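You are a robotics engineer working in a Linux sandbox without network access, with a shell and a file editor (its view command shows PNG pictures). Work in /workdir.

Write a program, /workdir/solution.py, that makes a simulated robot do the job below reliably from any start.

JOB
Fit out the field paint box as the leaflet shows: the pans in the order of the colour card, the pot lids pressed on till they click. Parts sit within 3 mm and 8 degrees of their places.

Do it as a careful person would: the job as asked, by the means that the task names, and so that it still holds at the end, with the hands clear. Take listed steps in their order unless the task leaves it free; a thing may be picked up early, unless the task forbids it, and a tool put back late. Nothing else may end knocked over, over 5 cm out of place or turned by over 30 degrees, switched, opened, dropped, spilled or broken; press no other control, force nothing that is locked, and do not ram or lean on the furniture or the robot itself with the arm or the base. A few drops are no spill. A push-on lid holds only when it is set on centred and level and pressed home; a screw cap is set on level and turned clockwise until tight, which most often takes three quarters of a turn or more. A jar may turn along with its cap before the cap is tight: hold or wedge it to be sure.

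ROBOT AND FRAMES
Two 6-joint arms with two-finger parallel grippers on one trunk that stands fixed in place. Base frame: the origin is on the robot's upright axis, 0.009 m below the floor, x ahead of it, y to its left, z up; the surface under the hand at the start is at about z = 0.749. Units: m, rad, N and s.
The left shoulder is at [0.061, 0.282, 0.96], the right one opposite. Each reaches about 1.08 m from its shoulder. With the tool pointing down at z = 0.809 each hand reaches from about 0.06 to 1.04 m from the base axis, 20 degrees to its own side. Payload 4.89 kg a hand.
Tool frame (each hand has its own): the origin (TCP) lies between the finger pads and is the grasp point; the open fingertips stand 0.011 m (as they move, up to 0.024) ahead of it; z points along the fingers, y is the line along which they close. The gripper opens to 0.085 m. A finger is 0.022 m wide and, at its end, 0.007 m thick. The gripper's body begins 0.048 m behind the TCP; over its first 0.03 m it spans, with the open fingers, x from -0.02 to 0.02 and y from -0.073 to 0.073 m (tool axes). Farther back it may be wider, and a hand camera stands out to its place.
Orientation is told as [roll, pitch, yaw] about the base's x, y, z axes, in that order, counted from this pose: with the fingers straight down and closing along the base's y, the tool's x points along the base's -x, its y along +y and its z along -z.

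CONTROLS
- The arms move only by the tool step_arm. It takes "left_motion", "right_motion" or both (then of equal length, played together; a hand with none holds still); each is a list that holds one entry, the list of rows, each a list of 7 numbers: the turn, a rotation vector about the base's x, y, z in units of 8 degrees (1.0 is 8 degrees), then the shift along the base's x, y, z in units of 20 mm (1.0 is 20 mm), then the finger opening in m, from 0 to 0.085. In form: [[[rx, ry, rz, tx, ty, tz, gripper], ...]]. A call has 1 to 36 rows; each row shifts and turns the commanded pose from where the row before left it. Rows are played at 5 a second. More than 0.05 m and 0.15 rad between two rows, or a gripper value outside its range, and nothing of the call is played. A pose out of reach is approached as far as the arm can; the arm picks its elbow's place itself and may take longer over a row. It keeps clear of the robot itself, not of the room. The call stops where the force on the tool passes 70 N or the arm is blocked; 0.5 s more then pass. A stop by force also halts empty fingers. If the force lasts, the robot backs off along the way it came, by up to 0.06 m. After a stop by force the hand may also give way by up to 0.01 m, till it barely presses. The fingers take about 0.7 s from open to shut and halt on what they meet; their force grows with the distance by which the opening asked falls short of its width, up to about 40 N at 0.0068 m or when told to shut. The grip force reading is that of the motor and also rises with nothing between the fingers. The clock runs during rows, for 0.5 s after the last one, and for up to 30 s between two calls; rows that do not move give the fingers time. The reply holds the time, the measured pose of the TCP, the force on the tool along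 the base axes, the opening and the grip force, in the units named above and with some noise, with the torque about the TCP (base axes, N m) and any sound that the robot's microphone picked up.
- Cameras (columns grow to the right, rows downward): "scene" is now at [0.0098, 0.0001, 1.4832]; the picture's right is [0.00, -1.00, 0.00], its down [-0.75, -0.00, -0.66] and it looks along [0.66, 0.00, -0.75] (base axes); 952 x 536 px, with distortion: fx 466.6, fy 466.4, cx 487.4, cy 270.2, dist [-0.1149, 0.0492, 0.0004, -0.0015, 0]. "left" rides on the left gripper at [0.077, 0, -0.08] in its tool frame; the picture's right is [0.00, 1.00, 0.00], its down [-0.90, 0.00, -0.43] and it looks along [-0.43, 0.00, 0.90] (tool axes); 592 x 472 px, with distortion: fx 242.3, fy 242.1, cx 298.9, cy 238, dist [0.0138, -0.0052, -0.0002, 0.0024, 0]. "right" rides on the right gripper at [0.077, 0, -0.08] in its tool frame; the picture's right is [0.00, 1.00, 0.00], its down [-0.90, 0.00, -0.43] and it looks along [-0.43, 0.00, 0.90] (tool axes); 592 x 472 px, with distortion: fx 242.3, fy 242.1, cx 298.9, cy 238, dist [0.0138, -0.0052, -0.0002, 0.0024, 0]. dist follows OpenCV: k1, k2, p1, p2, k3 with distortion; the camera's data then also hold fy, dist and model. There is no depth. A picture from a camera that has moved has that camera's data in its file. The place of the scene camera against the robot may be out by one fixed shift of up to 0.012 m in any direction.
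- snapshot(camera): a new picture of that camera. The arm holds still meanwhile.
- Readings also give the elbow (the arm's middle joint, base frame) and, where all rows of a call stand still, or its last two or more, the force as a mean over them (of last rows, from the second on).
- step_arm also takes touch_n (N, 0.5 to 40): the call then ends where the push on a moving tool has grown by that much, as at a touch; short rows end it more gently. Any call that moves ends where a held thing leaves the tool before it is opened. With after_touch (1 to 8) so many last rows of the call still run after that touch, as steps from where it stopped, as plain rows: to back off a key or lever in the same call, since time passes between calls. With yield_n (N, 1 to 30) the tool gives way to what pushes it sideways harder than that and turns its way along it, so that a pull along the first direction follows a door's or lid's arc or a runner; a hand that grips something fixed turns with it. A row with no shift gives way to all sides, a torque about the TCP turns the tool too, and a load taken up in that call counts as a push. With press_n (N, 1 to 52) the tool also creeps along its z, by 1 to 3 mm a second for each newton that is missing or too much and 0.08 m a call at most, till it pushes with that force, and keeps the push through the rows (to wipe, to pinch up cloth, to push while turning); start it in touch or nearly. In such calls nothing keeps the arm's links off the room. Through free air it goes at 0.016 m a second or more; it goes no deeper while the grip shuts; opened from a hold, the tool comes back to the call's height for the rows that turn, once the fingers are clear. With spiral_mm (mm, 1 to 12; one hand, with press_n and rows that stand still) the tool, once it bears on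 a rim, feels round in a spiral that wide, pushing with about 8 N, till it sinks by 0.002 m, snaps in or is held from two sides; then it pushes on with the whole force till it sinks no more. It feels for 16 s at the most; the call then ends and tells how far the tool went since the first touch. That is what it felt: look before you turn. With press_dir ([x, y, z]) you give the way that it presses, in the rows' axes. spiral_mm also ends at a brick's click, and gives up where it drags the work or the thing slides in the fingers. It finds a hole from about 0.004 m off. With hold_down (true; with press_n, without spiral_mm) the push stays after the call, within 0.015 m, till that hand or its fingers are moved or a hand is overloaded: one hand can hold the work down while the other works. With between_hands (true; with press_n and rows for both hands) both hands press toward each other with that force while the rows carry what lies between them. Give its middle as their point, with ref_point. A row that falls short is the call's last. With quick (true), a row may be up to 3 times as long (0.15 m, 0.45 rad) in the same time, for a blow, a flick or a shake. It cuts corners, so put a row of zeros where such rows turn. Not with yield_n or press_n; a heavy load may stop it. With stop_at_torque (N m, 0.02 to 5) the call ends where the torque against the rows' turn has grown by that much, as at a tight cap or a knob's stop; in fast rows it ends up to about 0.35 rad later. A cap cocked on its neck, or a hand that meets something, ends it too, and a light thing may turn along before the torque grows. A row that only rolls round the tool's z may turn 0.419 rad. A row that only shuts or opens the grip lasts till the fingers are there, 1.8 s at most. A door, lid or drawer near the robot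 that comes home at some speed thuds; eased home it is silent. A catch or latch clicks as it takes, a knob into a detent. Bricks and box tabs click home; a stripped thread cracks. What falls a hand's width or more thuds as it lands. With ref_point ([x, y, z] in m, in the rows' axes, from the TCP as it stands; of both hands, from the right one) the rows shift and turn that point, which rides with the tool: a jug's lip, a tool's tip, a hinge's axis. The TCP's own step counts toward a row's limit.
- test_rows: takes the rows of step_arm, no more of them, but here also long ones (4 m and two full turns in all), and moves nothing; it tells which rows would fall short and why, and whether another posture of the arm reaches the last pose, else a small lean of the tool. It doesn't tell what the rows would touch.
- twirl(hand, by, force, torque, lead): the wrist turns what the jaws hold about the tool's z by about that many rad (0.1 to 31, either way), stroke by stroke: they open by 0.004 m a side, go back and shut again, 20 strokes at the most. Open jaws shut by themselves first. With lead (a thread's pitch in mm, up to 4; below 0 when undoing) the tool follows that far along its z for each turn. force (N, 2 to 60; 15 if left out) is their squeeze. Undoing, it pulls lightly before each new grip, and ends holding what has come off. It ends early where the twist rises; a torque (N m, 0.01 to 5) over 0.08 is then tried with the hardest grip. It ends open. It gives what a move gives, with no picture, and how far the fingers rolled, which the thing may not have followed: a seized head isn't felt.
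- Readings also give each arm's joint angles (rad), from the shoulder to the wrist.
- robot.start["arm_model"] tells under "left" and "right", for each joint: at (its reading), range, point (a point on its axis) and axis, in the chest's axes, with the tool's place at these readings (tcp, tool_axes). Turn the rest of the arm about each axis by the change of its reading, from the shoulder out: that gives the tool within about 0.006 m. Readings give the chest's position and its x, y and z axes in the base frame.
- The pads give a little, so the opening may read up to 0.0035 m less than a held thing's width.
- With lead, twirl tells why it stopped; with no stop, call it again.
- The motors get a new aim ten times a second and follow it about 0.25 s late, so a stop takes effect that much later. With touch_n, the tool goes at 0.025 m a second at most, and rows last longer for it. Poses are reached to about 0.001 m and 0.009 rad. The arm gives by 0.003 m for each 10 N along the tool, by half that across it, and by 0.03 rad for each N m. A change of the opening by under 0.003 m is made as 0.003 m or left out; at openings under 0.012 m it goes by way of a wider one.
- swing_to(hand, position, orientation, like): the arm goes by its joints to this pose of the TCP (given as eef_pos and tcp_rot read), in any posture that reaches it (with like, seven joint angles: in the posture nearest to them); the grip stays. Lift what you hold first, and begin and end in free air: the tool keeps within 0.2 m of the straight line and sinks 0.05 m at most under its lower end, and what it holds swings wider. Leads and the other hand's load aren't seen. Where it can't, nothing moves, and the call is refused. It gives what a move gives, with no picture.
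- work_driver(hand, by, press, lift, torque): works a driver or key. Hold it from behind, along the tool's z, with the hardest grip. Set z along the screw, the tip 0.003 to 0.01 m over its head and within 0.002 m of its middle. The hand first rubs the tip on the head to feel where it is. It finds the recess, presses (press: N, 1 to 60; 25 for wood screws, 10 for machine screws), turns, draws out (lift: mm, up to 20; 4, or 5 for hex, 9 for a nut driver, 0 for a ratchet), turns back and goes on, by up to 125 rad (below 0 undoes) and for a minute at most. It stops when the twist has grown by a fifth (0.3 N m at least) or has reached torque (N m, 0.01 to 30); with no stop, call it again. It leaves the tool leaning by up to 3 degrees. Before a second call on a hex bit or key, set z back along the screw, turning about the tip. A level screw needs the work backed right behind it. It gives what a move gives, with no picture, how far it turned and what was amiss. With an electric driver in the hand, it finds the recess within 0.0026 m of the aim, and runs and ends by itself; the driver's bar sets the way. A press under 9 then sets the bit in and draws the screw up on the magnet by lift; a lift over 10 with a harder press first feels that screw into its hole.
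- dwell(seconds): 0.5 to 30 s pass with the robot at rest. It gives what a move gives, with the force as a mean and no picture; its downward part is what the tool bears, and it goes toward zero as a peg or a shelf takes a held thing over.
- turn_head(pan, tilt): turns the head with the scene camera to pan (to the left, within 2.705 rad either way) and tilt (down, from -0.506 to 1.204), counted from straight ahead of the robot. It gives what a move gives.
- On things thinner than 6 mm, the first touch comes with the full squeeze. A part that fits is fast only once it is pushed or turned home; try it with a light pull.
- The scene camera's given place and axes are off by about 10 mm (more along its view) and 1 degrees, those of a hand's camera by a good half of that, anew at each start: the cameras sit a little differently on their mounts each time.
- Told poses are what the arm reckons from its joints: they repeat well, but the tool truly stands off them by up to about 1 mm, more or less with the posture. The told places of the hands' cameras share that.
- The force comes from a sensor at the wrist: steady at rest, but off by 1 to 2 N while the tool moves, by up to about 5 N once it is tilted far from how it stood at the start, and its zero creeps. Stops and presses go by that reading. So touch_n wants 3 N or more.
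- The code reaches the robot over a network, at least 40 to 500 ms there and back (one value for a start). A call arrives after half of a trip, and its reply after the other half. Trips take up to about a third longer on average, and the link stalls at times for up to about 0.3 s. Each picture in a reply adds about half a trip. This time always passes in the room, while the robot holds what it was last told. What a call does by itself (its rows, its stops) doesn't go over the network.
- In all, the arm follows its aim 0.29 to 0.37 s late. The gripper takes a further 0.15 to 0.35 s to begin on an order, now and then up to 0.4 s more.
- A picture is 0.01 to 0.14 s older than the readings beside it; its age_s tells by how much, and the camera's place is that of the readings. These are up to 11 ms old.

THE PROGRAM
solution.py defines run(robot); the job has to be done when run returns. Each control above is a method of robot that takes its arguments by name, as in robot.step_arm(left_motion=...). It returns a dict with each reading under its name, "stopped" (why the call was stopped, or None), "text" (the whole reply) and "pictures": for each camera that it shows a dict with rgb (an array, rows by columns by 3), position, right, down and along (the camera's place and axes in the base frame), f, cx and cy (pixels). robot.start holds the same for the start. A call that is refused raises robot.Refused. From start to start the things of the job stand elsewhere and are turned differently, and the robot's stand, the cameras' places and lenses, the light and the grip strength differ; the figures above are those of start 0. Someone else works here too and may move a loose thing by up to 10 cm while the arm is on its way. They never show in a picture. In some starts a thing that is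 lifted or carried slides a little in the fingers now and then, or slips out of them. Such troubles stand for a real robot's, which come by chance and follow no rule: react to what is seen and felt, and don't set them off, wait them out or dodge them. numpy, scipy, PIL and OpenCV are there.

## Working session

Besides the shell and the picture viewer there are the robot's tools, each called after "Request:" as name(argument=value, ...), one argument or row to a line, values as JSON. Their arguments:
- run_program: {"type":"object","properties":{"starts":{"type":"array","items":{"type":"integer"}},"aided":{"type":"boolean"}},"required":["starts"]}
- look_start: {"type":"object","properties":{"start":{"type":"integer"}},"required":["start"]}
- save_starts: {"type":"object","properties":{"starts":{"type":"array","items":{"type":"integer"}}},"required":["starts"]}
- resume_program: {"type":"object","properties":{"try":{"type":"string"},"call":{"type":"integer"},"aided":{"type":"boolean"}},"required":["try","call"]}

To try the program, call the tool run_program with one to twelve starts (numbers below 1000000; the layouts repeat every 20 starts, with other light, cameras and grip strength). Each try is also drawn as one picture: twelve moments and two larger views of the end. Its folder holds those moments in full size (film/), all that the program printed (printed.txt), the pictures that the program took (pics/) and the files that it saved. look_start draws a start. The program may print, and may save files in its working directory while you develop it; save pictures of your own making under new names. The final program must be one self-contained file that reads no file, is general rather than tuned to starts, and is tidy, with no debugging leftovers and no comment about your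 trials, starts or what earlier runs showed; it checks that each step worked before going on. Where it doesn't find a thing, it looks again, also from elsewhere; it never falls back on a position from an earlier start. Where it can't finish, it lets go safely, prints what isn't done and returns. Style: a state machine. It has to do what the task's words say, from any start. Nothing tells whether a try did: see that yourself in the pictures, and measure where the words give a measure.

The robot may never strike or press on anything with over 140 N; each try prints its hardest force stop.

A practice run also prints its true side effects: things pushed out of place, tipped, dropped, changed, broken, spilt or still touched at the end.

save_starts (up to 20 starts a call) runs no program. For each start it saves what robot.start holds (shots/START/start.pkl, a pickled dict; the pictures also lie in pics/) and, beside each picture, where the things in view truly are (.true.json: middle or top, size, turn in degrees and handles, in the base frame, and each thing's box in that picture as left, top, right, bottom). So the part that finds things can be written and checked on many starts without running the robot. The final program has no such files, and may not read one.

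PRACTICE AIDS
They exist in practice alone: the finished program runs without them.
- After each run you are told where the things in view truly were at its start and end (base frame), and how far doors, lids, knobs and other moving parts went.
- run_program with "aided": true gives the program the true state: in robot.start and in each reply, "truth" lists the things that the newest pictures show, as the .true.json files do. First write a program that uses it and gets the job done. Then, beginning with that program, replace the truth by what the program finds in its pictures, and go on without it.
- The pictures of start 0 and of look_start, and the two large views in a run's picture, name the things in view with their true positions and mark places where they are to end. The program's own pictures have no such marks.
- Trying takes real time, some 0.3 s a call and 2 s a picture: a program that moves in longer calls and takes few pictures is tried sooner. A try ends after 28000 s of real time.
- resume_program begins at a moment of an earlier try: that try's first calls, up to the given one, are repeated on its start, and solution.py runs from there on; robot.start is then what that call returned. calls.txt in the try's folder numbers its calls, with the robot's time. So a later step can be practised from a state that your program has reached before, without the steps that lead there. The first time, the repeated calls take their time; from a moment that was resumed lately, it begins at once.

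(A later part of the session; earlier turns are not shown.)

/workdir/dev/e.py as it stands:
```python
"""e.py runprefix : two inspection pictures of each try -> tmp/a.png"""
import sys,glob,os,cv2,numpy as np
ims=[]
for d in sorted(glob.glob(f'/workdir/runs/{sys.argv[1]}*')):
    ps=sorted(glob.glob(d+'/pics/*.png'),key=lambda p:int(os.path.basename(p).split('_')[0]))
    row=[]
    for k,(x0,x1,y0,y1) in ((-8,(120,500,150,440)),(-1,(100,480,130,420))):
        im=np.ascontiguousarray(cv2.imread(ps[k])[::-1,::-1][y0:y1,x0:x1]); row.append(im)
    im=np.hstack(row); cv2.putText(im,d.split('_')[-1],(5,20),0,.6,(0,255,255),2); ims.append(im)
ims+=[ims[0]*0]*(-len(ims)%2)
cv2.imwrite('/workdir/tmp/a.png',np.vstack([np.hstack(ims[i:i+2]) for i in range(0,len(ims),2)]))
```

Request:
run_program(
  starts=[3000,4521,7782,1563,9904,3346,5127,8829,2652,7717],
)

```text
start 3000: the program ran to its end; ended at 726 s after 431 calls; force stops 0; side effects: none; picture: runs/027_start3000/film.png
truly, at the start (base frame, m): pan rail middle [0.842, 0.298, 0.754], turned -33.0 degrees; pan rail middle [0.742, -0.305, 0.754], turned 89.0 degrees; yellow watercolour pan middle [0.469, -0.132, 0.748], turned 154.0 degrees; orange watercolour pan middle [0.457, 0.245, 0.748], turned 105.0 degrees; red watercolour pan middle [0.573, -0.408, 0.755], turned -128.0 degrees; pink watercolour pan middle [0.638, 0.264, 0.757], turned 92.0 degrees; purple watercolour pan middle [0.454, -0.023, 0.748], turned -24.0 degrees; blue watercolour pan middle [0.586, -0.225, 0.757], turned -178.0 degrees; teal watercolour pan middle [0.577, 0.408, 0.757], turned -138.0 degrees; green watercolour pan middle [0.65, -0.283, 0.757], turned 74.0 degrees; beige watercolour pan middle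 [0.593, 0.222, 0.757], turned -105.0 degrees; brown watercolour pan middle [0.46, -0.255, 0.748], turned -114.0 degrees; grey watercolour pan middle [0.594, -0.293, 0.757], turned -89.0 degrees; black watercolour pan middle [0.553, 0.322, 0.757], turned 29.0 degrees; water pot middle [0.689, 0.326, 0.764], turned -28.0 degrees; water pot middle [0.81, -0.319, 0.764], turned 55.0 degrees
truly, at the end (base frame, m): pan rail middle [0.646, 0.042, 0.76], turned 90.0 degrees; pan rail middle [0.585, 0.043, 0.76], turned 90.0 degrees; yellow watercolour pan middle [0.647, 0.108, 0.766], turned -90.0 degrees; orange watercolour pan middle [0.646, 0.082, 0.766], turned -91.0 degrees; red watercolour pan middle [0.647, 0.055, 0.766], turned -90.0 degrees; pink watercolour pan middle [0.646, 0.03, 0.766], turned -90.0 degrees; purple watercolour pan middle [0.647, 0.003, 0.766], turned 90.0 degrees; blue watercolour pan middle [0.646, -0.022, 0.766], turned -90.0 degrees; teal watercolour pan middle [0.586, 0.107, 0.766], turned -90.0 degrees; green watercolour pan middle [0.586, 0.081, 0.766], turned 90.0 degrees; beige watercolour pan middle [0.586, 0.055, 0.766], turned -90.0 degrees; brown watercolour pan middle [0.586, 0.03, 0.766], turned -90.0 degrees; grey watercolour pan middle [0.586, 0.004, 0.766], turned 90.0 degrees; black watercolour pan middle [0.586, -0.023, 0.766], turned 90.0 degrees; water pot middle [0.585, -0.087, 0.77], turned 90.0 degrees; water pot middle [0.646, -0.088, 0.77], turned 180.0 degrees
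The paint box is fitted out.

start 4521: the program ran to its end; ended at 897 s after 487 calls; force stops 0; side effects: none; picture: runs/027_start4521/film.png
truly, at the start (base frame, m): pan rail middle [0.662, 0.306, 0.746], turned 38.0 degrees; pan rail middle [0.706, -0.348, 0.746], turned -98.0 degrees; yellow watercolour pan middle [0.517, -0.272, 0.749], turned -112.0 degrees; orange watercolour pan middle [0.473, 0.318, 0.749], turned -172.0 degrees; red watercolour pan middle [0.36, -0.289, 0.74], turned -71.0 degrees; pink watercolour pan middle [0.471, 0.138, 0.749], turned 159.0 degrees; purple watercolour pan middle [0.4, 0.008, 0.74], turned 119.0 degrees; blue watercolour pan middle [0.445, -0.429, 0.749], turned 77.0 degrees; teal watercolour pan middle [0.56, 0.352, 0.749], turned 95.0 degrees; green watercolour pan middle [0.39, -0.41, 0.747], turned 130.0 degrees; beige watercolour pan middle [0.558, 0.285, 0.749], turned -89.0 degrees; brown watercolour pan middle [0.385, -0.133, 0.74], turned 161.0 degrees; grey watercolour pan middle [0.421, -0.325, 0.749], turned -29.0 degrees; black watercolour pan middle [0.397, 0.077, 0.74], turned -30.0 degrees; water pot middle [0.628, 0.138, 0.756], turned -102.0 degrees; water pot middle [0.626, -0.451, 0.756], turned 87.0 degrees
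truly, at the end (base frame, m): pan rail middle [0.577, -0.02, 0.752], turned 85.0 degrees; pan rail middle [0.517, -0.013, 0.752], turned -95.0 degrees; yellow watercolour pan middle [0.584, 0.045, 0.758], turned -95.0 degrees; orange watercolour pan middle [0.581, 0.019, 0.758], turned -95.0 degrees; red watercolour pan middle [0.579, -0.007, 0.758], turned 85.0 degrees; pink watercolour pan middle [0.576, -0.032, 0.758], turned -95.0 degrees; purple watercolour pan middle [0.574, -0.059, 0.758], turned -95.0 degrees; blue watercolour pan middle [0.572, -0.084, 0.758], turned 85.0 degrees; teal watercolour pan middle [0.523, 0.051, 0.758], turned -95.0 degrees; green watercolour pan middle [0.521, 0.025, 0.758], turned -95.0 degrees; beige watercolour pan middle [0.518, 0.0, 0.758], turned 84.0 degrees; brown watercolour pan middle [0.516, -0.026, 0.758], turned -95.0 degrees; grey watercolour pan middle [0.513, -0.052, 0.758], turned 85.0 degrees; black watercolour pan middle [0.511, -0.078, 0.758], turned 85.0 degrees; water pot middle [0.566, -0.148, 0.762], turned -5.0 degrees; water pot middle [0.505, -0.144, 0.762], turned -95.0 degrees
INSERT: the right arm stopped in row 16 (right hand): the held thing left the tool; the commanded pose is now the measured one
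INSERT: the left arm stopped in row 5 (left hand): the held thing left the tool; the commanded pose is now the measured one
The paint box is fitted out.

start 7782: the program ran to its end; ended at 763 s after 425 calls; force stops 0; side effects: none; picture: runs/027_start7782/film.png
truly, at the start (base frame, m): pan rail middle [0.829, 0.197, 0.757], turned 165.0 degrees; pan rail middle [0.73, -0.468, 0.757], turned -5.0 degrees; yellow watercolour pan middle [0.44, -0.307, 0.751], turned 65.0 degrees; orange watercolour pan middle [0.677, 0.203, 0.76], turned 171.0 degrees; red watercolour pan middle [0.447, -0.164, 0.751], turned -153.0 degrees; pink watercolour pan middle [0.465, 0.038, 0.751], turned 139.0 degrees; purple watercolour pan middle [0.665, 0.068, 0.76], turned -9.0 degrees; blue watercolour pan middle [0.445, -0.097, 0.751], turned -169.0 degrees; teal watercolour pan middle [0.676, 0.264, 0.76], turned -166.0 degrees; green watercolour pan middle [0.621, -0.48, 0.76], turned -23.0 degrees; beige watercolour pan middle [0.524, 0.149, 0.76], turned -111.0 degrees; brown watercolour pan middle [0.414, -0.399, 0.751], turned -176.0 degrees; grey watercolour pan middle [0.523, -0.357, 0.76], turned -83.0 degrees; black watercolour pan middle [0.588, 0.276, 0.76], turned -165.0 degrees; water pot middle [0.789, 0.275, 0.767], turned -140.0 degrees; water pot middle [0.683, -0.331, 0.767], turned -72.0 degrees
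truly, at the end (base frame, m): pan rail middle [0.642, -0.073, 0.763], turned -96.0 degrees; pan rail middle [0.581, -0.066, 0.763], turned 84.0 degrees; yellow watercolour pan middle [0.649, -0.008, 0.769], turned 84.0 degrees; orange watercolour pan middle [0.646, -0.034, 0.769], turned -96.0 degrees; red watercolour pan middle [0.643, -0.059, 0.769], turned -96.0 degrees; pink watercolour pan middle [0.641, -0.086, 0.769], turned -96.0 degrees; purple watercolour pan middle [0.638, -0.111, 0.769], turned 84.0 degrees; blue watercolour pan middle [0.635, -0.137, 0.769], turned -96.0 degrees; teal watercolour pan middle [0.589, -0.001, 0.769], turned -96.0 degrees; green watercolour pan middle [0.585, -0.026, 0.769], turned 84.0 degrees; beige watercolour pan middle [0.582, -0.052, 0.769], turned -96.0 degrees; brown watercolour pan middle [0.58, -0.078, 0.769], turned -96.0 degrees; grey watercolour pan middle [0.577, -0.105, 0.769], turned 84.0 degrees; black watercolour pan middle [0.574, -0.13, 0.769], turned -97.0 degrees; water pot middle [0.566, -0.195, 0.773], turned -96.0 degrees; water pot middle [0.627, -0.201, 0.773], turned -6.0 degrees
PICK: the rail is not where it was
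The paint box is fitted out.

start 1563: the program ran to its end; ended at 803 s after 489 calls; force stops 0; side effects: none; picture: runs/027_start1563/film.png
truly, at the start (base frame, m): pan rail middle [0.537, 0.436, 0.763], turned -171.0 degrees; pan rail middle [0.63, -0.225, 0.763], turned -86.0 degrees; yellow watercolour pan middle [0.327, -0.273, 0.757], turned 29.0 degrees; orange watercolour pan middle [0.387, 0.308, 0.766], turned 152.0 degrees; red watercolour pan middle [0.301, -0.047, 0.757], turned -69.0 degrees; pink watercolour pan middle [0.283, 0.142, 0.757], turned 146.0 degrees; purple watercolour pan middle [0.31, 0.364, 0.766], turned -79.0 degrees; blue watercolour pan middle [0.313, -0.133, 0.757], turned 15.0 degrees; teal watercolour pan middle [0.454, 0.232, 0.766], turned -83.0 degrees; green watercolour pan middle [0.479, -0.261, 0.766], turned -97.0 degrees; beige watercolour pan middle [0.367, 0.393, 0.766], turned 135.0 degrees; brown watercolour pan middle [0.553, -0.392, 0.763], turned -174.0 degrees; grey watercolour pan middle [0.411, -0.273, 0.766], turned -69.0 degrees; black watercolour pan middle [0.264, 0.336, 0.757], turned 69.0 degrees; water pot middle [0.575, 0.317, 0.773], turned -133.0 degrees; water pot middle [0.72, -0.247, 0.773], turned 137.0 degrees
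truly, at the end (base frame, m): pan rail middle [0.427, 0.047, 0.769], turned -83.0 degrees; pan rail middle [0.487, 0.054, 0.769], turned 97.0 degrees; yellow watercolour pan middle [0.48, 0.119, 0.775], turned 97.0 degrees; orange watercolour pan middle [0.483, 0.092, 0.775], turned -84.0 degrees; red watercolour pan middle [0.486, 0.067, 0.775], turned 97.0 degrees; pink watercolour pan middle [0.489, 0.041, 0.775], turned -84.0 degrees; purple watercolour pan middle [0.491, 0.015, 0.775], turned -84.0 degrees; blue watercolour pan middle [0.495, -0.01, 0.775], turned 97.0 degrees; teal watercolour pan middle [0.419, 0.112, 0.775], turned 97.0 degrees; green watercolour pan middle [0.423, 0.086, 0.775], turned -83.0 degrees; beige watercolour pan middle [0.426, 0.06, 0.775], turned -83.0 degrees; brown watercolour pan middle [0.428, 0.034, 0.775], turned -83.0 degrees; grey watercolour pan middle [0.432, 0.009, 0.775], turned 97.0 degrees; black watercolour pan middle [0.434, -0.018, 0.775], turned 97.0 degrees; water pot middle [0.441, -0.082, 0.779], turned 7.0 degrees; water pot middle [0.502, -0.075, 0.779], turned -83.0 degrees
The paint box is fitted out.

start 9904: the program ran to its end; ended at 894 s after 428 calls; force stops 0; side effects: none; picture: runs/027_start9904/film.png
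truly, at the start (base frame, m): pan rail middle [0.823, 0.23, 0.749], turned 152.0 degrees; pan rail middle [0.708, -0.305, 0.749], turned -98.0 degrees; yellow watercolour pan middle [0.395, -0.395, 0.743], turned -90.0 degrees; orange watercolour pan middle [0.669, 0.364, 0.752], turned 127.0 degrees; red watercolour pan middle [0.482, -0.195, 0.752], turned -135.0 degrees; pink watercolour pan middle [0.443, 0.109, 0.743], turned -102.0 degrees; purple watercolour pan middle [0.527, 0.315, 0.752], turned -91.0 degrees; blue watercolour pan middle [0.452, -0.127, 0.748], turned -73.0 degrees; teal watercolour pan middle [0.502, 0.172, 0.752], turned -137.0 degrees; green watercolour pan middle [0.652, -0.33, 0.752], turned -50.0 degrees; beige watercolour pan middle [0.575, 0.302, 0.752], turned -21.0 degrees; brown watercolour pan middle [0.433, -0.02, 0.743], turned -146.0 degrees; grey watercolour pan middle [0.545, -0.296, 0.752], turned -115.0 degrees; black watercolour pan middle [0.556, 0.227, 0.752], turned 13.0 degrees; water pot middle [0.786, 0.144, 0.759], turned 175.0 degrees; water pot middle [0.641, -0.234, 0.759], turned -88.0 degrees
truly, at the end (base frame, m): pan rail middle [0.626, -0.002, 0.755], turned -95.0 degrees; pan rail middle [0.565, 0.002, 0.755], turned -95.0 degrees; yellow watercolour pan middle [0.631, 0.063, 0.761], turned 85.0 degrees; orange watercolour pan middle [0.629, 0.037, 0.761], turned -95.0 degrees; red watercolour pan middle [0.627, 0.011, 0.761], turned -95.0 degrees; pink watercolour pan middle [0.624, -0.016, 0.761], turned -95.0 degrees; purple watercolour pan middle [0.622, -0.041, 0.761], turned -95.0 degrees; blue watercolour pan middle [0.619, -0.067, 0.761], turned 85.0 degrees; teal watercolour pan middle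 [0.57, 0.067, 0.761], turned -95.0 degrees; green watercolour pan middle [0.569, 0.041, 0.761], turned 85.0 degrees; beige watercolour pan middle [0.566, 0.016, 0.761], turned 85.0 degrees; brown watercolour pan middle [0.564, -0.01, 0.761], turned -95.0 degrees; grey watercolour pan middle [0.562, -0.036, 0.761], turned -95.0 degrees; black watercolour pan middle [0.559, -0.063, 0.761], turned 85.0 degrees; water pot middle [0.553, -0.126, 0.765], turned -95.0 degrees; water pot middle [0.614, -0.131, 0.765], turned -5.0 degrees
The paint box is fitted out.

start 3346: the program ran to its end; ended at 1060 s after 472 calls; force stops 0; side effects: none; picture: runs/027_start3346/film.png
truly, at the start (base frame, m): pan rail middle [0.683, 0.308, 0.743], turned -89.0 degrees; pan rail middle [0.661, -0.385, 0.743], turned -96.0 degrees; yellow watercolour pan middle [0.494, -0.431, 0.746], turned 18.0 degrees; orange watercolour pan middle [0.354, -0.092, 0.737], turned 27.0 degrees; red watercolour pan middle [0.49, -0.21, 0.746], turned -5.0 degrees; pink watercolour pan middle [0.364, 0.114, 0.737], turned -25.0 degrees; purple watercolour pan middle [0.424, 0.205, 0.746], turned 178.0 degrees; blue watercolour pan middle [0.354, -0.164, 0.737], turned -136.0 degrees; teal watercolour pan middle [0.51, 0.327, 0.746], turned 178.0 degrees; green watercolour pan middle [0.429, -0.34, 0.746], turned -56.0 degrees; beige watercolour pan middle [0.377, 0.167, 0.737], turned -38.0 degrees; brown watercolour pan middle [0.319, -0.289, 0.737], turned -72.0 degrees; grey watercolour pan middle [0.375, -0.38, 0.746], turned -2.0 degrees; black watercolour pan middle [0.391, 0.293, 0.737], turned -42.0 degrees; water pot middle [0.727, 0.117, 0.753], turned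 -67.0 degrees; water pot middle [0.647, -0.265, 0.753], turned 173.0 degrees
truly, at the end (base frame, m): pan rail middle [0.541, 0.002, 0.749], turned 84.0 degrees; pan rail middle [0.481, 0.009, 0.749], turned -97.0 degrees; yellow watercolour pan middle [0.549, 0.066, 0.755], turned 84.0 degrees; orange watercolour pan middle [0.546, 0.041, 0.755], turned 84.0 degrees; red watercolour pan middle [0.543, 0.015, 0.755], turned 84.0 degrees; pink watercolour pan middle [0.54, -0.011, 0.755], turned 83.0 degrees; purple watercolour pan middle [0.537, -0.036, 0.755], turned -97.0 degrees; blue watercolour pan middle [0.534, -0.063, 0.755], turned -96.0 degrees; teal watercolour pan middle [0.488, 0.073, 0.755], turned -97.0 degrees; green watercolour pan middle [0.486, 0.047, 0.755], turned 84.0 degrees; beige watercolour pan middle [0.482, 0.021, 0.755], turned 83.0 degrees; brown watercolour pan middle [0.48, -0.004, 0.755], turned 84.0 degrees; grey watercolour pan middle [0.477, -0.031, 0.755], turned 83.0 degrees; black watercolour pan middle [0.474, -0.056, 0.755], turned 83.0 degrees; water pot middle [0.466, -0.121, 0.759], turned 173.0 degrees; water pot middle [0.527, -0.127, 0.759], turned -97.0 degrees
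PICK: the fingers met something on their way to the pan
INSERT: the left arm stopped in row 6 (left hand): the held thing left the tool; the commanded pose is now the measured one
The paint box is fitted out.

start 5127: the program ran to its end; ended at 994 s after 501 calls; force stops 0; side effects: none; picture: runs/027_start5127/film.png
truly, at the start (base frame, m): pan rail middle [0.698, 0.419, 0.752], turned 7.0 degrees; pan rail middle [0.826, -0.223, 0.752], turned -178.0 degrees; yellow watercolour pan middle [0.481, -0.189, 0.746], turned 134.0 degrees; orange watercolour pan middle [0.486, 0.269, 0.755], turned 86.0 degrees; red watercolour pan middle [0.688, -0.349, 0.755], turned 23.0 degrees; pink watercolour pan middle [0.461, 0.15, 0.749], turned 38.0 degrees; purple watercolour pan middle [0.511, 0.407, 0.755], turned 154.0 degrees; blue watercolour pan middle [0.558, -0.168, 0.755], turned 93.0 degrees; teal watercolour pan middle [0.469, 0.067, 0.746], turned 99.0 degrees; green watercolour pan middle [0.597, -0.239, 0.755], turned -38.0 degrees; beige watercolour pan middle [0.578, 0.405, 0.755], turned -54.0 degrees; brown watercolour pan middle [0.443, 0.111, 0.746], turned 111.0 degrees; grey watercolour pan middle [0.626, -0.33, 0.755], turned -149.0 degrees; black watercolour pan middle [0.454, 0.321, 0.751], turned 73.0 degrees; water pot middle [0.731, 0.292, 0.762], turned 155.0 degrees; water pot middle [0.855, -0.155, 0.762], turned 170.0 degrees
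truly, at the end (base frame, m): pan rail middle [0.581, 0.065, 0.758], turned 97.0 degrees; pan rail middle [0.641, 0.072, 0.758], turned -84.0 degrees; yellow watercolour pan middle [0.634, 0.137, 0.764], turned -84.0 degrees; orange watercolour pan middle [0.636, 0.111, 0.764], turned 97.0 degrees; red watercolour pan middle [0.64, 0.085, 0.764], turned 96.0 degrees; pink watercolour pan middle [0.643, 0.059, 0.764], turned -84.0 degrees; purple watercolour pan middle [0.645, 0.034, 0.764], turned -84.0 degrees; blue watercolour pan middle [0.648, 0.008, 0.764], turned -84.0 degrees; teal watercolour pan middle [0.574, 0.13, 0.764], turned -83.0 degrees; green watercolour pan middle [0.577, 0.103, 0.764], turned 97.0 degrees; beige watercolour pan middle [0.58, 0.077, 0.764], turned 97.0 degrees; brown watercolour pan middle [0.582, 0.052, 0.764], turned -83.0 degrees; grey watercolour pan middle [0.585, 0.026, 0.764], turned -83.0 degrees; black watercolour pan middle [0.588, 0.0, 0.764], turned 97.0 degrees; water pot middle [0.596, -0.064, 0.768], turned -83.0 degrees; water pot middle [0.656, -0.056, 0.768], turned -83.0 degrees
PICK: the right arm stopped in row 5 (right hand): the held thing left the tool; the commanded pose is now the measured one
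The paint box is fitted out.

start 8829: the program ran to its end; ended at 852 s after 506 calls; force stops 0; side effects: none; picture: runs/027_start8829/film.png
truly, at the start (base frame, m): pan rail middle [0.841, 0.213, 0.762], turned 134.0 degrees; pan rail middle [0.754, -0.319, 0.762], turned -97.0 degrees; yellow watercolour pan middle [0.666, -0.226, 0.765], turned 121.0 degrees; orange watercolour pan middle [0.552, 0.329, 0.765], turned -75.0 degrees; red watercolour pan middle [0.659, -0.447, 0.765], turned 131.0 degrees; pink watercolour pan middle [0.488, 0.159, 0.756], turned -42.0 degrees; purple watercolour pan middle [0.49, 0.251, 0.756], turned 148.0 degrees; blue watercolour pan middle [0.491, -0.247, 0.761], turned 80.0 degrees; teal watercolour pan middle [0.608, 0.331, 0.765], turned 25.0 degrees; green watercolour pan middle [0.668, -0.375, 0.765], turned -44.0 degrees; beige watercolour pan middle [0.644, 0.202, 0.765], turned -93.0 degrees; brown watercolour pan middle [0.474, -0.108, 0.756], turned -151.0 degrees; grey watercolour pan middle [0.542, -0.345, 0.765], turned -86.0 degrees; black watercolour pan middle [0.514, 0.215, 0.758], turned 168.0 degrees; water pot middle [0.749, 0.116, 0.772], turned -66.0 degrees; water pot middle [0.821, -0.254, 0.772], turned 58.0 degrees
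truly, at the end (base frame, m): pan rail middle [0.665, -0.019, 0.768], turned -94.0 degrees; pan rail middle [0.604, -0.015, 0.768], turned -94.0 degrees; yellow watercolour pan middle [0.67, 0.046, 0.774], turned -94.0 degrees; orange watercolour pan middle [0.668, 0.021, 0.774], turned 86.0 degrees; red watercolour pan middle [0.666, -0.006, 0.774], turned -94.0 degrees; pink watercolour pan middle [0.665, -0.031, 0.774], turned 86.0 degrees; purple watercolour pan middle [0.663, -0.057, 0.774], turned -94.0 degrees; blue watercolour pan middle [0.66, -0.084, 0.774], turned 86.0 degrees; teal watercolour pan middle [0.609, 0.05, 0.774], turned 86.0 degrees; green watercolour pan middle [0.607, 0.024, 0.774], turned 86.0 degrees; beige watercolour pan middle [0.606, -0.002, 0.774], turned -94.0 degrees; brown watercolour pan middle [0.604, -0.028, 0.774], turned -94.0 degrees; grey watercolour pan middle [0.601, -0.053, 0.774], turned 86.0 degrees; black watercolour pan middle [0.6, -0.08, 0.774], turned 86.0 degrees; water pot middle [0.596, -0.145, 0.778], turned -4.0 degrees; water pot middle [0.656, -0.148, 0.778], turned 176.0 degrees
INSERT: the left arm stopped in row 8 (left hand): the held thing left the tool; the commanded pose is now the measured one
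INSERT: the left arm stopped in row 3 (left hand): the held thing left the tool; the commanded pose is now the measured one
The paint box is fitted out.

start 2652: the program ran to its end; ended at 854 s after 545 calls; force stops 0; side effects: none; picture: runs/027_start2652/film.png
truly, at the start (base frame, m): pan rail middle [0.781, 0.172, 0.745], turned -92.0 degrees; pan rail middle [0.741, -0.346, 0.745], turned -97.0 degrees; yellow watercolour pan middle [0.446, -0.226, 0.739], turned -86.0 degrees; orange watercolour pan middle [0.674, 0.134, 0.748], turned -166.0 degrees; red watercolour pan middle [0.433, -0.459, 0.739], turned 111.0 degrees; pink watercolour pan middle [0.599, 0.306, 0.748], turned 81.0 degrees; purple watercolour pan middle [0.647, 0.359, 0.742], turned -120.0 degrees; blue watercolour pan middle [0.547, -0.486, 0.747], turned -154.0 degrees; teal watercolour pan middle [0.62, 0.146, 0.748], turned -151.0 degrees; green watercolour pan middle [0.481, -0.331, 0.746], turned 51.0 degrees; beige watercolour pan middle [0.52, 0.291, 0.744], turned -86.0 degrees; brown watercolour pan middle [0.433, -0.368, 0.739], turned 84.0 degrees; grey watercolour pan middle [0.619, -0.33, 0.748], turned 147.0 degrees; black watercolour pan middle [0.571, 0.171, 0.748], turned -116.0 degrees; water pot middle [0.867, 0.164, 0.755], turned 171.0 degrees; water pot middle [0.845, -0.26, 0.755], turned -105.0 degrees
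truly, at the end (base frame, m): pan rail middle [0.655, -0.045, 0.751], turned -94.0 degrees; pan rail middle [0.594, -0.04, 0.751], turned -94.0 degrees; yellow watercolour pan middle [0.66, 0.02, 0.757], turned 86.0 degrees; orange watercolour pan middle [0.658, -0.006, 0.757], turned -95.0 degrees; red watercolour pan middle [0.656, -0.032, 0.757], turned -94.0 degrees; pink watercolour pan middle [0.654, -0.058, 0.757], turned 86.0 degrees; purple watercolour pan middle [0.652, -0.084, 0.757], turned -95.0 degrees; blue watercolour pan middle [0.649, -0.11, 0.757], turned -95.0 degrees; teal watercolour pan middle [0.599, 0.025, 0.757], turned -94.0 degrees; green watercolour pan middle [0.597, -0.001, 0.757], turned 86.0 degrees; beige watercolour pan middle [0.595, -0.027, 0.757], turned 86.0 degrees; brown watercolour pan middle [0.593, -0.053, 0.757], turned 86.0 degrees; grey watercolour pan middle [0.591, -0.078, 0.757], turned -94.0 degrees; black watercolour pan middle [0.589, -0.105, 0.757], turned -94.0 degrees; water pot middle [0.583, -0.169, 0.761], turned -94.0 degrees; water pot middle [0.645, -0.174, 0.761], turned -94.0 degrees
PICK: the fingers met something on their way to the pan
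The paint box is fitted out.

start 7717: the program ran to its end; ended at 944 s after 515 calls; force stops 0; side effects: none; picture: runs/027_start7717/film.png
truly, at the start (base frame, m): pan rail middle [0.733, 0.31, 0.755], turned -88.0 degrees; pan rail middle [0.572, -0.384, 0.755], turned 90.0 degrees; yellow watercolour pan middle [0.354, -0.31, 0.753], turned -82.0 degrees; orange watercolour pan middle [0.429, 0.201, 0.758], turned 115.0 degrees; red watercolour pan middle [0.337, -0.104, 0.749], turned -77.0 degrees; pink watercolour pan middle [0.495, 0.188, 0.758], turned -156.0 degrees; purple watercolour pan middle [0.369, 0.143, 0.749], turned -75.0 degrees; blue watercolour pan middle [0.432, -0.182, 0.758], turned -83.0 degrees; teal watercolour pan middle [0.362, 0.259, 0.749], turned 172.0 degrees; green watercolour pan middle [0.492, -0.314, 0.758], turned -2.0 degrees; beige watercolour pan middle [0.395, 0.327, 0.751], turned 179.0 degrees; brown watercolour pan middle [0.33, -0.261, 0.749], turned -95.0 degrees; grey watercolour pan middle [0.454, -0.296, 0.758], turned -172.0 degrees; black watercolour pan middle [0.487, 0.394, 0.758], turned 102.0 degrees; water pot middle [0.641, 0.227, 0.765], turned -61.0 degrees; water pot middle [0.706, -0.297, 0.765], turned 123.0 degrees
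truly, at the end (base frame, m): pan rail middle [0.537, 0.029, 0.761], turned 86.0 degrees; pan rail middle [0.476, 0.033, 0.761], turned 86.0 degrees; yellow watercolour pan middle [0.541, 0.095, 0.767], turned 86.0 degrees; orange watercolour pan middle [0.539, 0.069, 0.767], turned -94.0 degrees; red watercolour pan middle [0.538, 0.043, 0.767], turned 86.0 degrees; pink watercolour pan middle [0.536, 0.017, 0.767], turned -94.0 degrees; purple watercolour pan middle [0.534, -0.01, 0.767], turned 86.0 degrees; blue watercolour pan middle [0.533, -0.035, 0.767], turned 86.0 degrees; teal watercolour pan middle [0.481, 0.098, 0.767], turned -94.0 degrees; green watercolour pan middle [0.479, 0.072, 0.767], turned 86.0 degrees; beige watercolour pan middle [0.477, 0.046, 0.767], turned 86.0 degrees; brown watercolour pan middle [0.475, 0.02, 0.767], turned -94.0 degrees; grey watercolour pan middle [0.474, -0.006, 0.767], turned -94.0 degrees; black watercolour pan middle [0.472, -0.032, 0.767], turned -94.0 degrees; water pot middle [0.467, -0.097, 0.771], turned -4.0 degrees; water pot middle [0.528, -0.1, 0.771], turned 176.0 degrees
PICK: the pan is not where it was
The paint box is fitted out.
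```

```bash
cd /workdir && md5sum solution.py && wc -l solution.py && cd dev && python3 e.py 027; ls -la /workdir/tmp/a.png
```

```text
75cc7c5cf04dcdcdf40142f9de13ba38  solution.py
1614 solution.py
-rw-r--r-- 1 agent agent 3681574 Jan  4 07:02 /workdir/tmp/a.png
```

View /workdir/tmp/a.png

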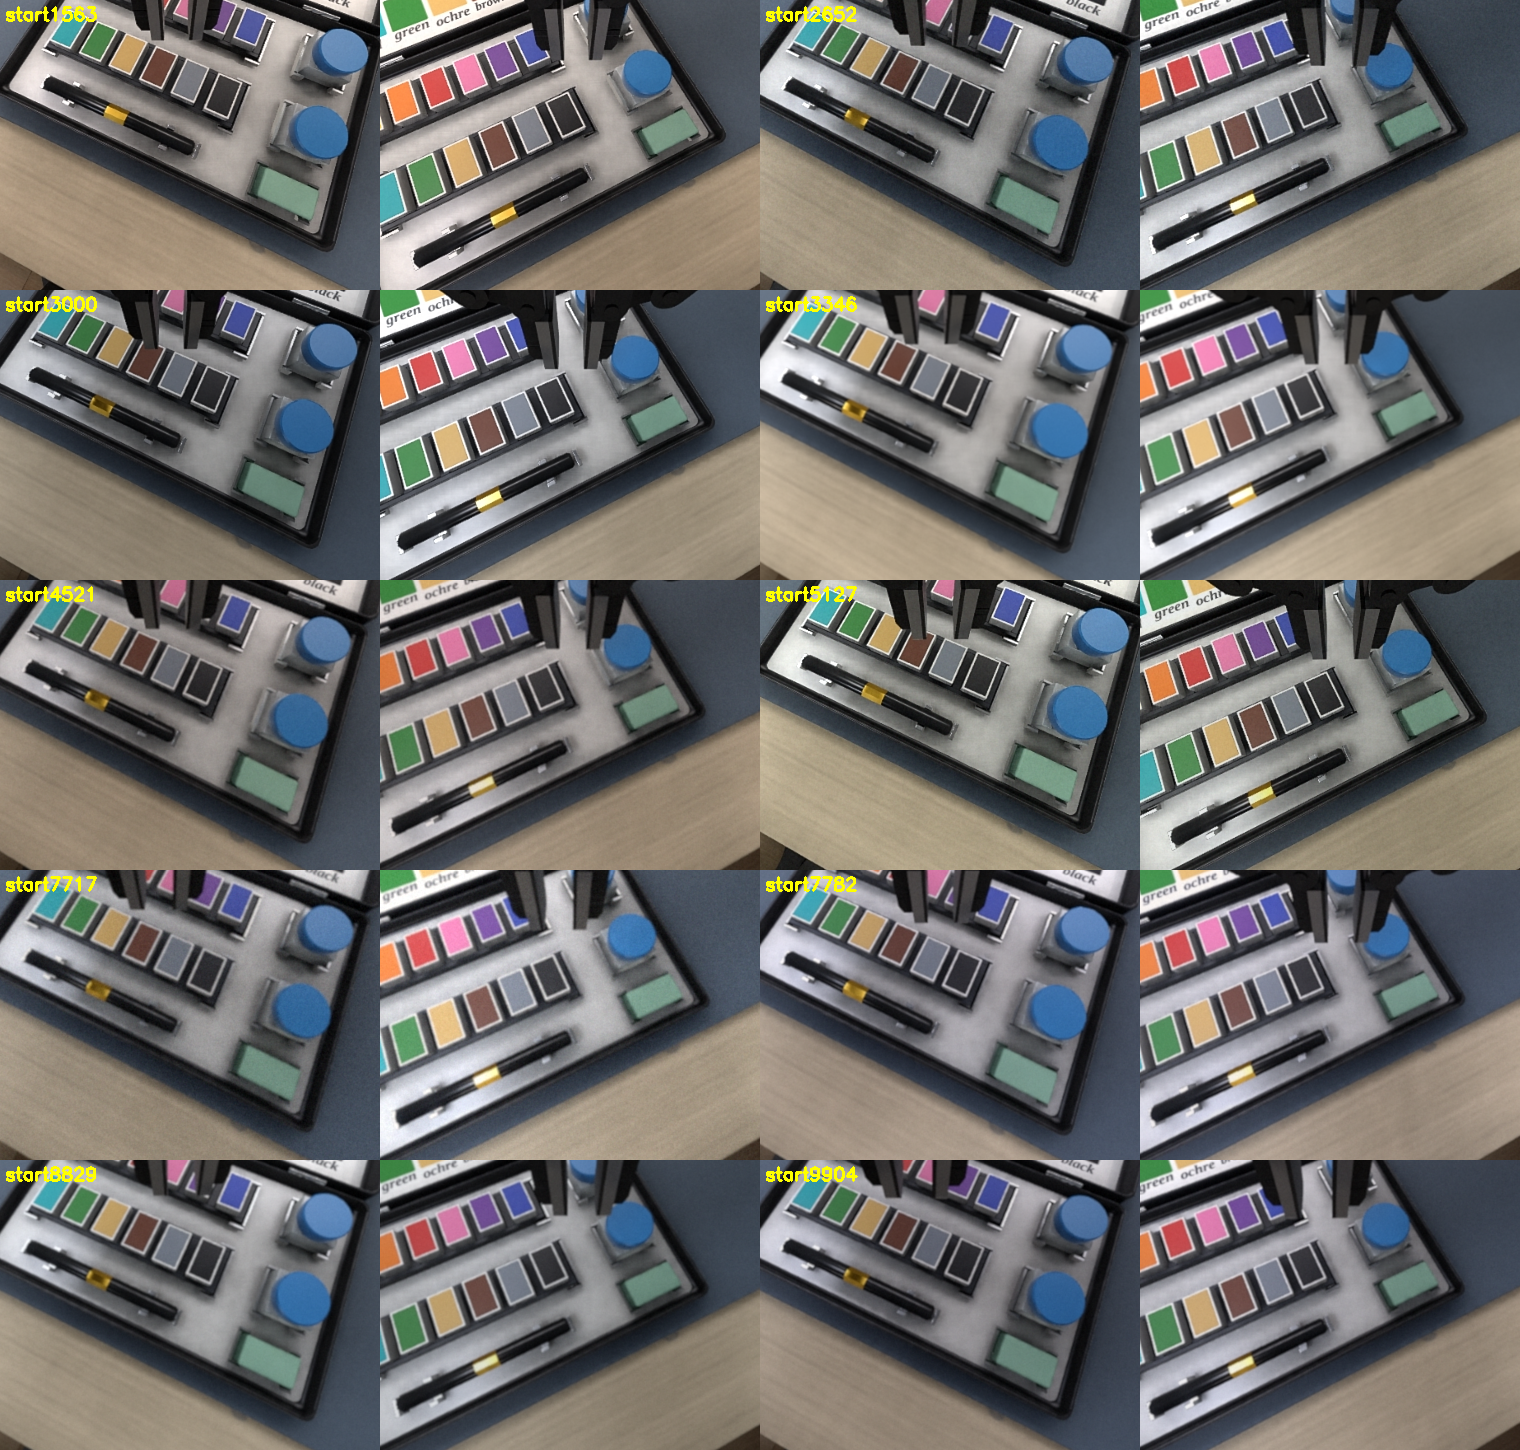

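```bash
cd /workdir && cat dev/e.py; ls; ls -d */*027* 2>/dev/null | head -20
```

```text
"""e.py runprefix : two inspection pictures of each try -> tmp/a.png"""
import sys,glob,os,cv2,numpy as np
ims=[]
for d in sorted(glob.glob(f'/workdir/runs/{sys.argv[1]}*')):
    ps=sorted(glob.glob(d+'/pics/*.png'),key=lambda p:int(os.path.basename(p).split('_')[0]))
    row=[]
    for k,(x0,x1,y0,y1) in ((-8,(120,500,150,440)),(-1,(100,480,130,420))):
        im=np.ascontiguousarray(cv2.imread(ps[k])[::-1,::-1][y0:y1,x0:x1]); row.append(im)
    im=np.hstack(row); cv2.putText(im,d.split('_')[-1],(5,20),0,.6,(0,255,255),2); ims.append(im)
ims+=[ims[0]*0]*(-len(ims)%2)
cv2.imwrite('/workdir/tmp/a.png',np.vstack([np.hstack(ims[i:i+2]) for i in range(0,len(ims),2)]))
build.sh
dev
pics
runs
shots
solution.py
src
start0
tmp
runs/027_start1563
runs/027_start2652
runs/027_start3000
runs/027_start3346
runs/027_start4521
runs/027_start5127
runs/027_start7717
runs/027_start7782
runs/027_start8829
runs/027_start9904
```

```bash
cd /workdir/runs && for d in 027_*; do echo "== $d"; cat $d/printed.txt | cut -c1-200 | tail -20; echo "clicks: $(grep -ci click $d/calls.txt)  thuds: $(grep -ci thud $d/calls.txt)"; done; ls 027_start3000; head -5 027_start3000/calls.txt; grep -n -i "click" ../solution.py
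```

```text
== 027_start1563
The paint box is fitted out.
clicks: 0  thuds: 0
== 027_start2652
PICK: the fingers met something on their way to the pan
The paint box is fitted out.
clicks: 0  thuds: 0
== 027_start3000
The paint box is fitted out.
clicks: 0  thuds: 0
== 027_start3346
PICK: the fingers met something on their way to the pan
INSERT: the left arm stopped in row 6 (left hand): the held thing left the tool; the commanded pose is now the measured one
The paint box is fitted out.
clicks: 0  thuds: 0
== 027_start4521
INSERT: the right arm stopped in row 16 (right hand): the held thing left the tool; the commanded pose is now the measured one
INSERT: the left arm stopped in row 5 (left hand): the held thing left the tool; the commanded pose is now the measured one
The paint box is fitted out.
clicks: 0  thuds: 0
== 027_start5127
PICK: the right arm stopped in row 5 (right hand): the held thing left the tool; the commanded pose is now the measured one
The paint box is fitted out.
clicks: 0  thuds: 0
== 027_start7717
PICK: the pan is not where it was
The paint box is fitted out.
clicks: 0  thuds: 0
== 027_start7782
PICK: the rail is not where it was
The paint box is fitted out.
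clicks: 0  thuds: 0
== 027_start8829
INSERT: the left arm stopped in row 8 (left hand): the held thing left the tool; the commanded pose is now the measured one
INSERT: the left arm stopped in row 3 (left hand): the held thing left the tool; the commanded pose is now the measured one
The paint box is fitted out.
clicks: 0  thuds: 0
== 027_start9904
The paint box is fitted out.
clicks: 0  thuds: 0
calls.txt
film
film.png
pics
printed.txt
solution.py
1 1.8 s step_arm
2 4.1 s step_arm
3 4.2 s snapshot
4 4.5 s test_rows
5 7.6 s step_arm
865:        self.clicked = False
874:        self.clicked |= any(sound in str(reply.get("heard")) for sound in ("click", "snap"))
1441:        self.askew = self.link.clicked = False
1527:        """Presses on the lid's middle with shut fingers, harder and harder till it clicks."""
1533:        if not (self.link.clicked or self.seat in self.pressed):
1541:                if not self.link.clicked:
1545:        if self.link.clicked:
1547:            self.link.clicked = False
1550:            raise Setback("the lid did not click")
```

```bash
cd /workdir && sed -n 1435,1614p solution.py; md5sum runs/027_*/solution.py | cut -c1-32 | sort | uniq -c
```

```text
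        arm.grip(grasp.width - 4 * MM - 2 * part.kind.squash)
        if abs(arm.width - grasp.width) > 2.8 * MM:
            arm.grip(grasp.opening)
            raise Setback(f"the fingers did not close on the {part.kind.name}")
        self.hold = inverse(arm.pose) @ part.pose
        self.hold[1, 3] = 0.0
        self.askew = self.link.clicked = False
        self.rise()
        self.check_grip()
        self.misgrasps.pop()
        return State.INSERT if self.landing is None else State.SET_ASIDE

    def check_grip(self):
        if not self.arm.grips:
            raise Setback(f"the {self.part.kind.name} is no longer in the fingers")

    def bring_over(self, pose):
        """Carries the part to above a pose, and sees how it now sits in the fingers. Returns that view."""
        arm, part = self.arm, self.part
        arm.move(self.aloft(pose @ inverse(self.hold)), pace=0.025)
        self.check_grip()
        view = arm.look()
        seen = in_fingers(part.kind, arm.pose, self.hold, view)
        if seen.share > 0.55:
            self.hold = inverse(arm.pose) @ seen.pose
        part.pose, self.askew = arm.pose @ self.hold, seen.share < 0.5
        return view

    def above(self, pose):
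        """How far the held part is above a pose."""
        return (self.arm.pose @ self.hold - pose)[2, 3]

    def lower(self, pose, beyond):
        """Lowers the held part to the pose and on by beyond, till it bears."""
        tool = pose @ inverse(self.hold)
        if not self.arm.move(shift(z=20 * MM) @ tool, shift(z=10 * MM) @ tool, pace=5 * MM, touch=6):
            self.arm.move(shift(z=-beyond) @ tool, pace=1 * MM, touch=5)

    def let_go(self):
        self.part.pose, self.hold = self.arm.pose @ self.hold, None
        self.arm.grip(self.grasp.width + 4 * MM)

    def put_down(self):
        """Lowers what the hand holds till it bears, right where it is, and lets go."""
        if self.arm.grips:
            drop = self.above(self.bench.mat) + 10 * MM
            self.arm.move(shift(z=-drop) @ self.arm.aim, pace=2 * MM, touch=4)
        self.let_go()

    def set_aside(self):
        bench, part = self.bench, self.part
        self.bring_over(self.landing)
        self.lower(self.landing, 5 * MM)
        self.let_go()
        self.draw_back()
        views = bench.unhidden(self.look_around(part.place), part)
        seen = reread(part.kind, self.landing, views)
        if seen.share < SURE:
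            raise Setback(f"the {part.kind.name} did not stay as it was put down")
        part.pose = part.kind.settled(seen.pose)
        part.stops.append(part.pose)
        if part.shows_paint:
            part.tints += bench.tints(views, part.skin)
        return State.FIND_BOX if self.box_lost else State.CHOOSE

    def insert(self):
        arm, seat, kind = self.arm, self.seat, self.part.kind
        goal = self.bench.fitted(seat).pose
        for yaw in (60, -60):
            self.hold = kind.twin(self.hold, inverse(pointing(yaw * DEG)))
            if self.can_go(shift(z=0.04) @ goal @ inverse(self.hold), goal @ inverse(self.hold)):
                break
        leeway = (3.5 if kind is LID else 1.5) * MM  # a lid stands proud till it is pressed
        for attempt in range(4):
            view = self.bring_over(goal)
            if self.askew:
                raise Setback(f"the {kind.name} sits askew in the fingers")
            goal = self.sight_seat(view)
            self.lower(goal, 3 * MM)
            if 0 < (excess := self.above(goal) - leeway) < 6 * MM:
                easing = {"spiral_mm": 3} if attempt % 2 and excess > 1.5 * MM else {"yield_n": 2}
                arm.press(10, **easing)
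            self.check_grip()
            if self.above(goal) < leeway + attempt * 0.6 * MM:  # it may have slid down the pads; the check will tell
                self.pressed.discard(seat)
                self.let_go()
                self.draw_back()
                return State.PRESS_LID if kind is LID else State.CHECK
            self.rise()
        raise Setback(f"the {seat.name} does not go in")

    def press_lid(self):
        """Presses on the lid's middle with shut fingers, harder and harder till it clicks."""
        arm, bench = self.arm, self.bench
        on_top = shift(z=LID.size[2] / 2 + fingertip(0)) @ pointing(heading(arm.pose))
        tool = shift(*bench.fitted(self.seat).place) @ on_top
        arm.opening = 0.0
        arm.move(drawn_back(bench, tool))
        if not (self.link.clicked or self.seat in self.pressed):
            tool = shift(*self.sight_seat(arm.look())[:3, 3]) @ on_top
            if arm.move(shift(z=10 * MM) @ tool, pace=5 * MM, touch=5):
                raise Setback("something lies on the lid")
            arm.move(shift(z=-2 * MM) @ tool, pace=1 * MM, touch=4)
            if (arm.pose - tool)[2, 3] > 4.5 * MM:
                raise Setback("the lid does not lie flat on its pot")
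            for force in (20, 32, 43, 52):
                if not self.link.clicked:
                    arm.press(force)
                if (arm.pose - tool)[2, 3] < -2.7 * MM:
                    raise Setback("the lid is not on its pot")
        if self.link.clicked:
            self.pressed.add(self.seat)
            self.link.clicked = False
        arm.move(drawn_back(bench, tool), pace=0.02)
        if self.seat not in self.pressed:
            raise Setback("the lid did not click")
        return State.CHECK

    def check(self):
        """Sees that the part sits right: by one look from where the hand is, and in doubt from all around."""
        bench, seat = self.bench, self.seat
        views = [self.arm.look()]
        if not self.seen_in(seat, views, self.sight_box(views)):
            views = self.look_around(bench.fitted(seat).place, range_=0.17)
            if not self.seen_in(seat, views, self.sight_box(views), rise=2, lean=5):
                raise Setback(f"the {seat.name} does not sit right")
        bench.loose.remove(self.part)
        bench.seated.append(seat)
        return State.CHOOSE

    def recover(self):
        """Puts down what is held, gets clear, and looks anew for what was lost."""
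        bench, arm, part = self.bench, self.arm, self.part
        if self.hold is not None and arm.grips and self.landing is None:
            self.rise()
            self.grasp.tool = inverse(self.hold)
            for _, landing in landings(bench, part, self.grasp, arm.side):
                if self.can_go(shift(z=0.05) @ landing @ self.grasp.tool, landing @ self.grasp.tool):
                    self.landing = landing
                    return State.SET_ASIDE
        if self.hold is not None:
            self.put_down()
        self.rise()
        if part in bench.loose:
            bench.loose.remove(part)
            self.lost_at, self.part = part.place, None
            return State.FIND_BOX if self.box_lost else State.SEARCH
        return State.FIND_BOX if self.box_lost else State.CHOOSE

    def inspect(self):
        """Looks over the filled box. What does not sit right or has the wrong colour is done again."""
        bench = self.bench
        views = [view for y in (34, -80) for view in self.look_around(carry(bench.box, y * MM * Y))]
        box = self.sight_box(views)
        carriers = [seat.carrier for seat in bench.seated]  # they sit right if what they carry does
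        parts = {seat: self.seen_in(seat, views, box, rise=2, lean=5) for seat in bench.seated if seat not in carriers}
        pans = {seat: part for seat, part in parts.items() if part and part.kind is PAN and part.tints}
        due = self.colour_seats(pans.values(), list(pans))
        amiss = [seat for seat, part in parts.items() if part is None or due.get(seat, part) is not part]
        for seat in amiss:
            print(f"INSPECT: the {seat.name} is not as it should be")
            bench.seated.remove(seat)
        self.tries["inspection"] += 1
        if amiss and self.tries["inspection"] < 4:
            self.lost_at = bench.fitted(amiss[0]).place
            return State.SEARCH
        return State.FINISH

    def finish(self):
        if self.hold is not None:
            self.put_down()
        if self.bench:
            self.rise()
        for arm in self.arms:
            self.park(arm)
        return State.DONE


def run(robot):
    Job(robot).run()
     10 75cc7c5cf04dcdcdf40142f9de13ba38
```

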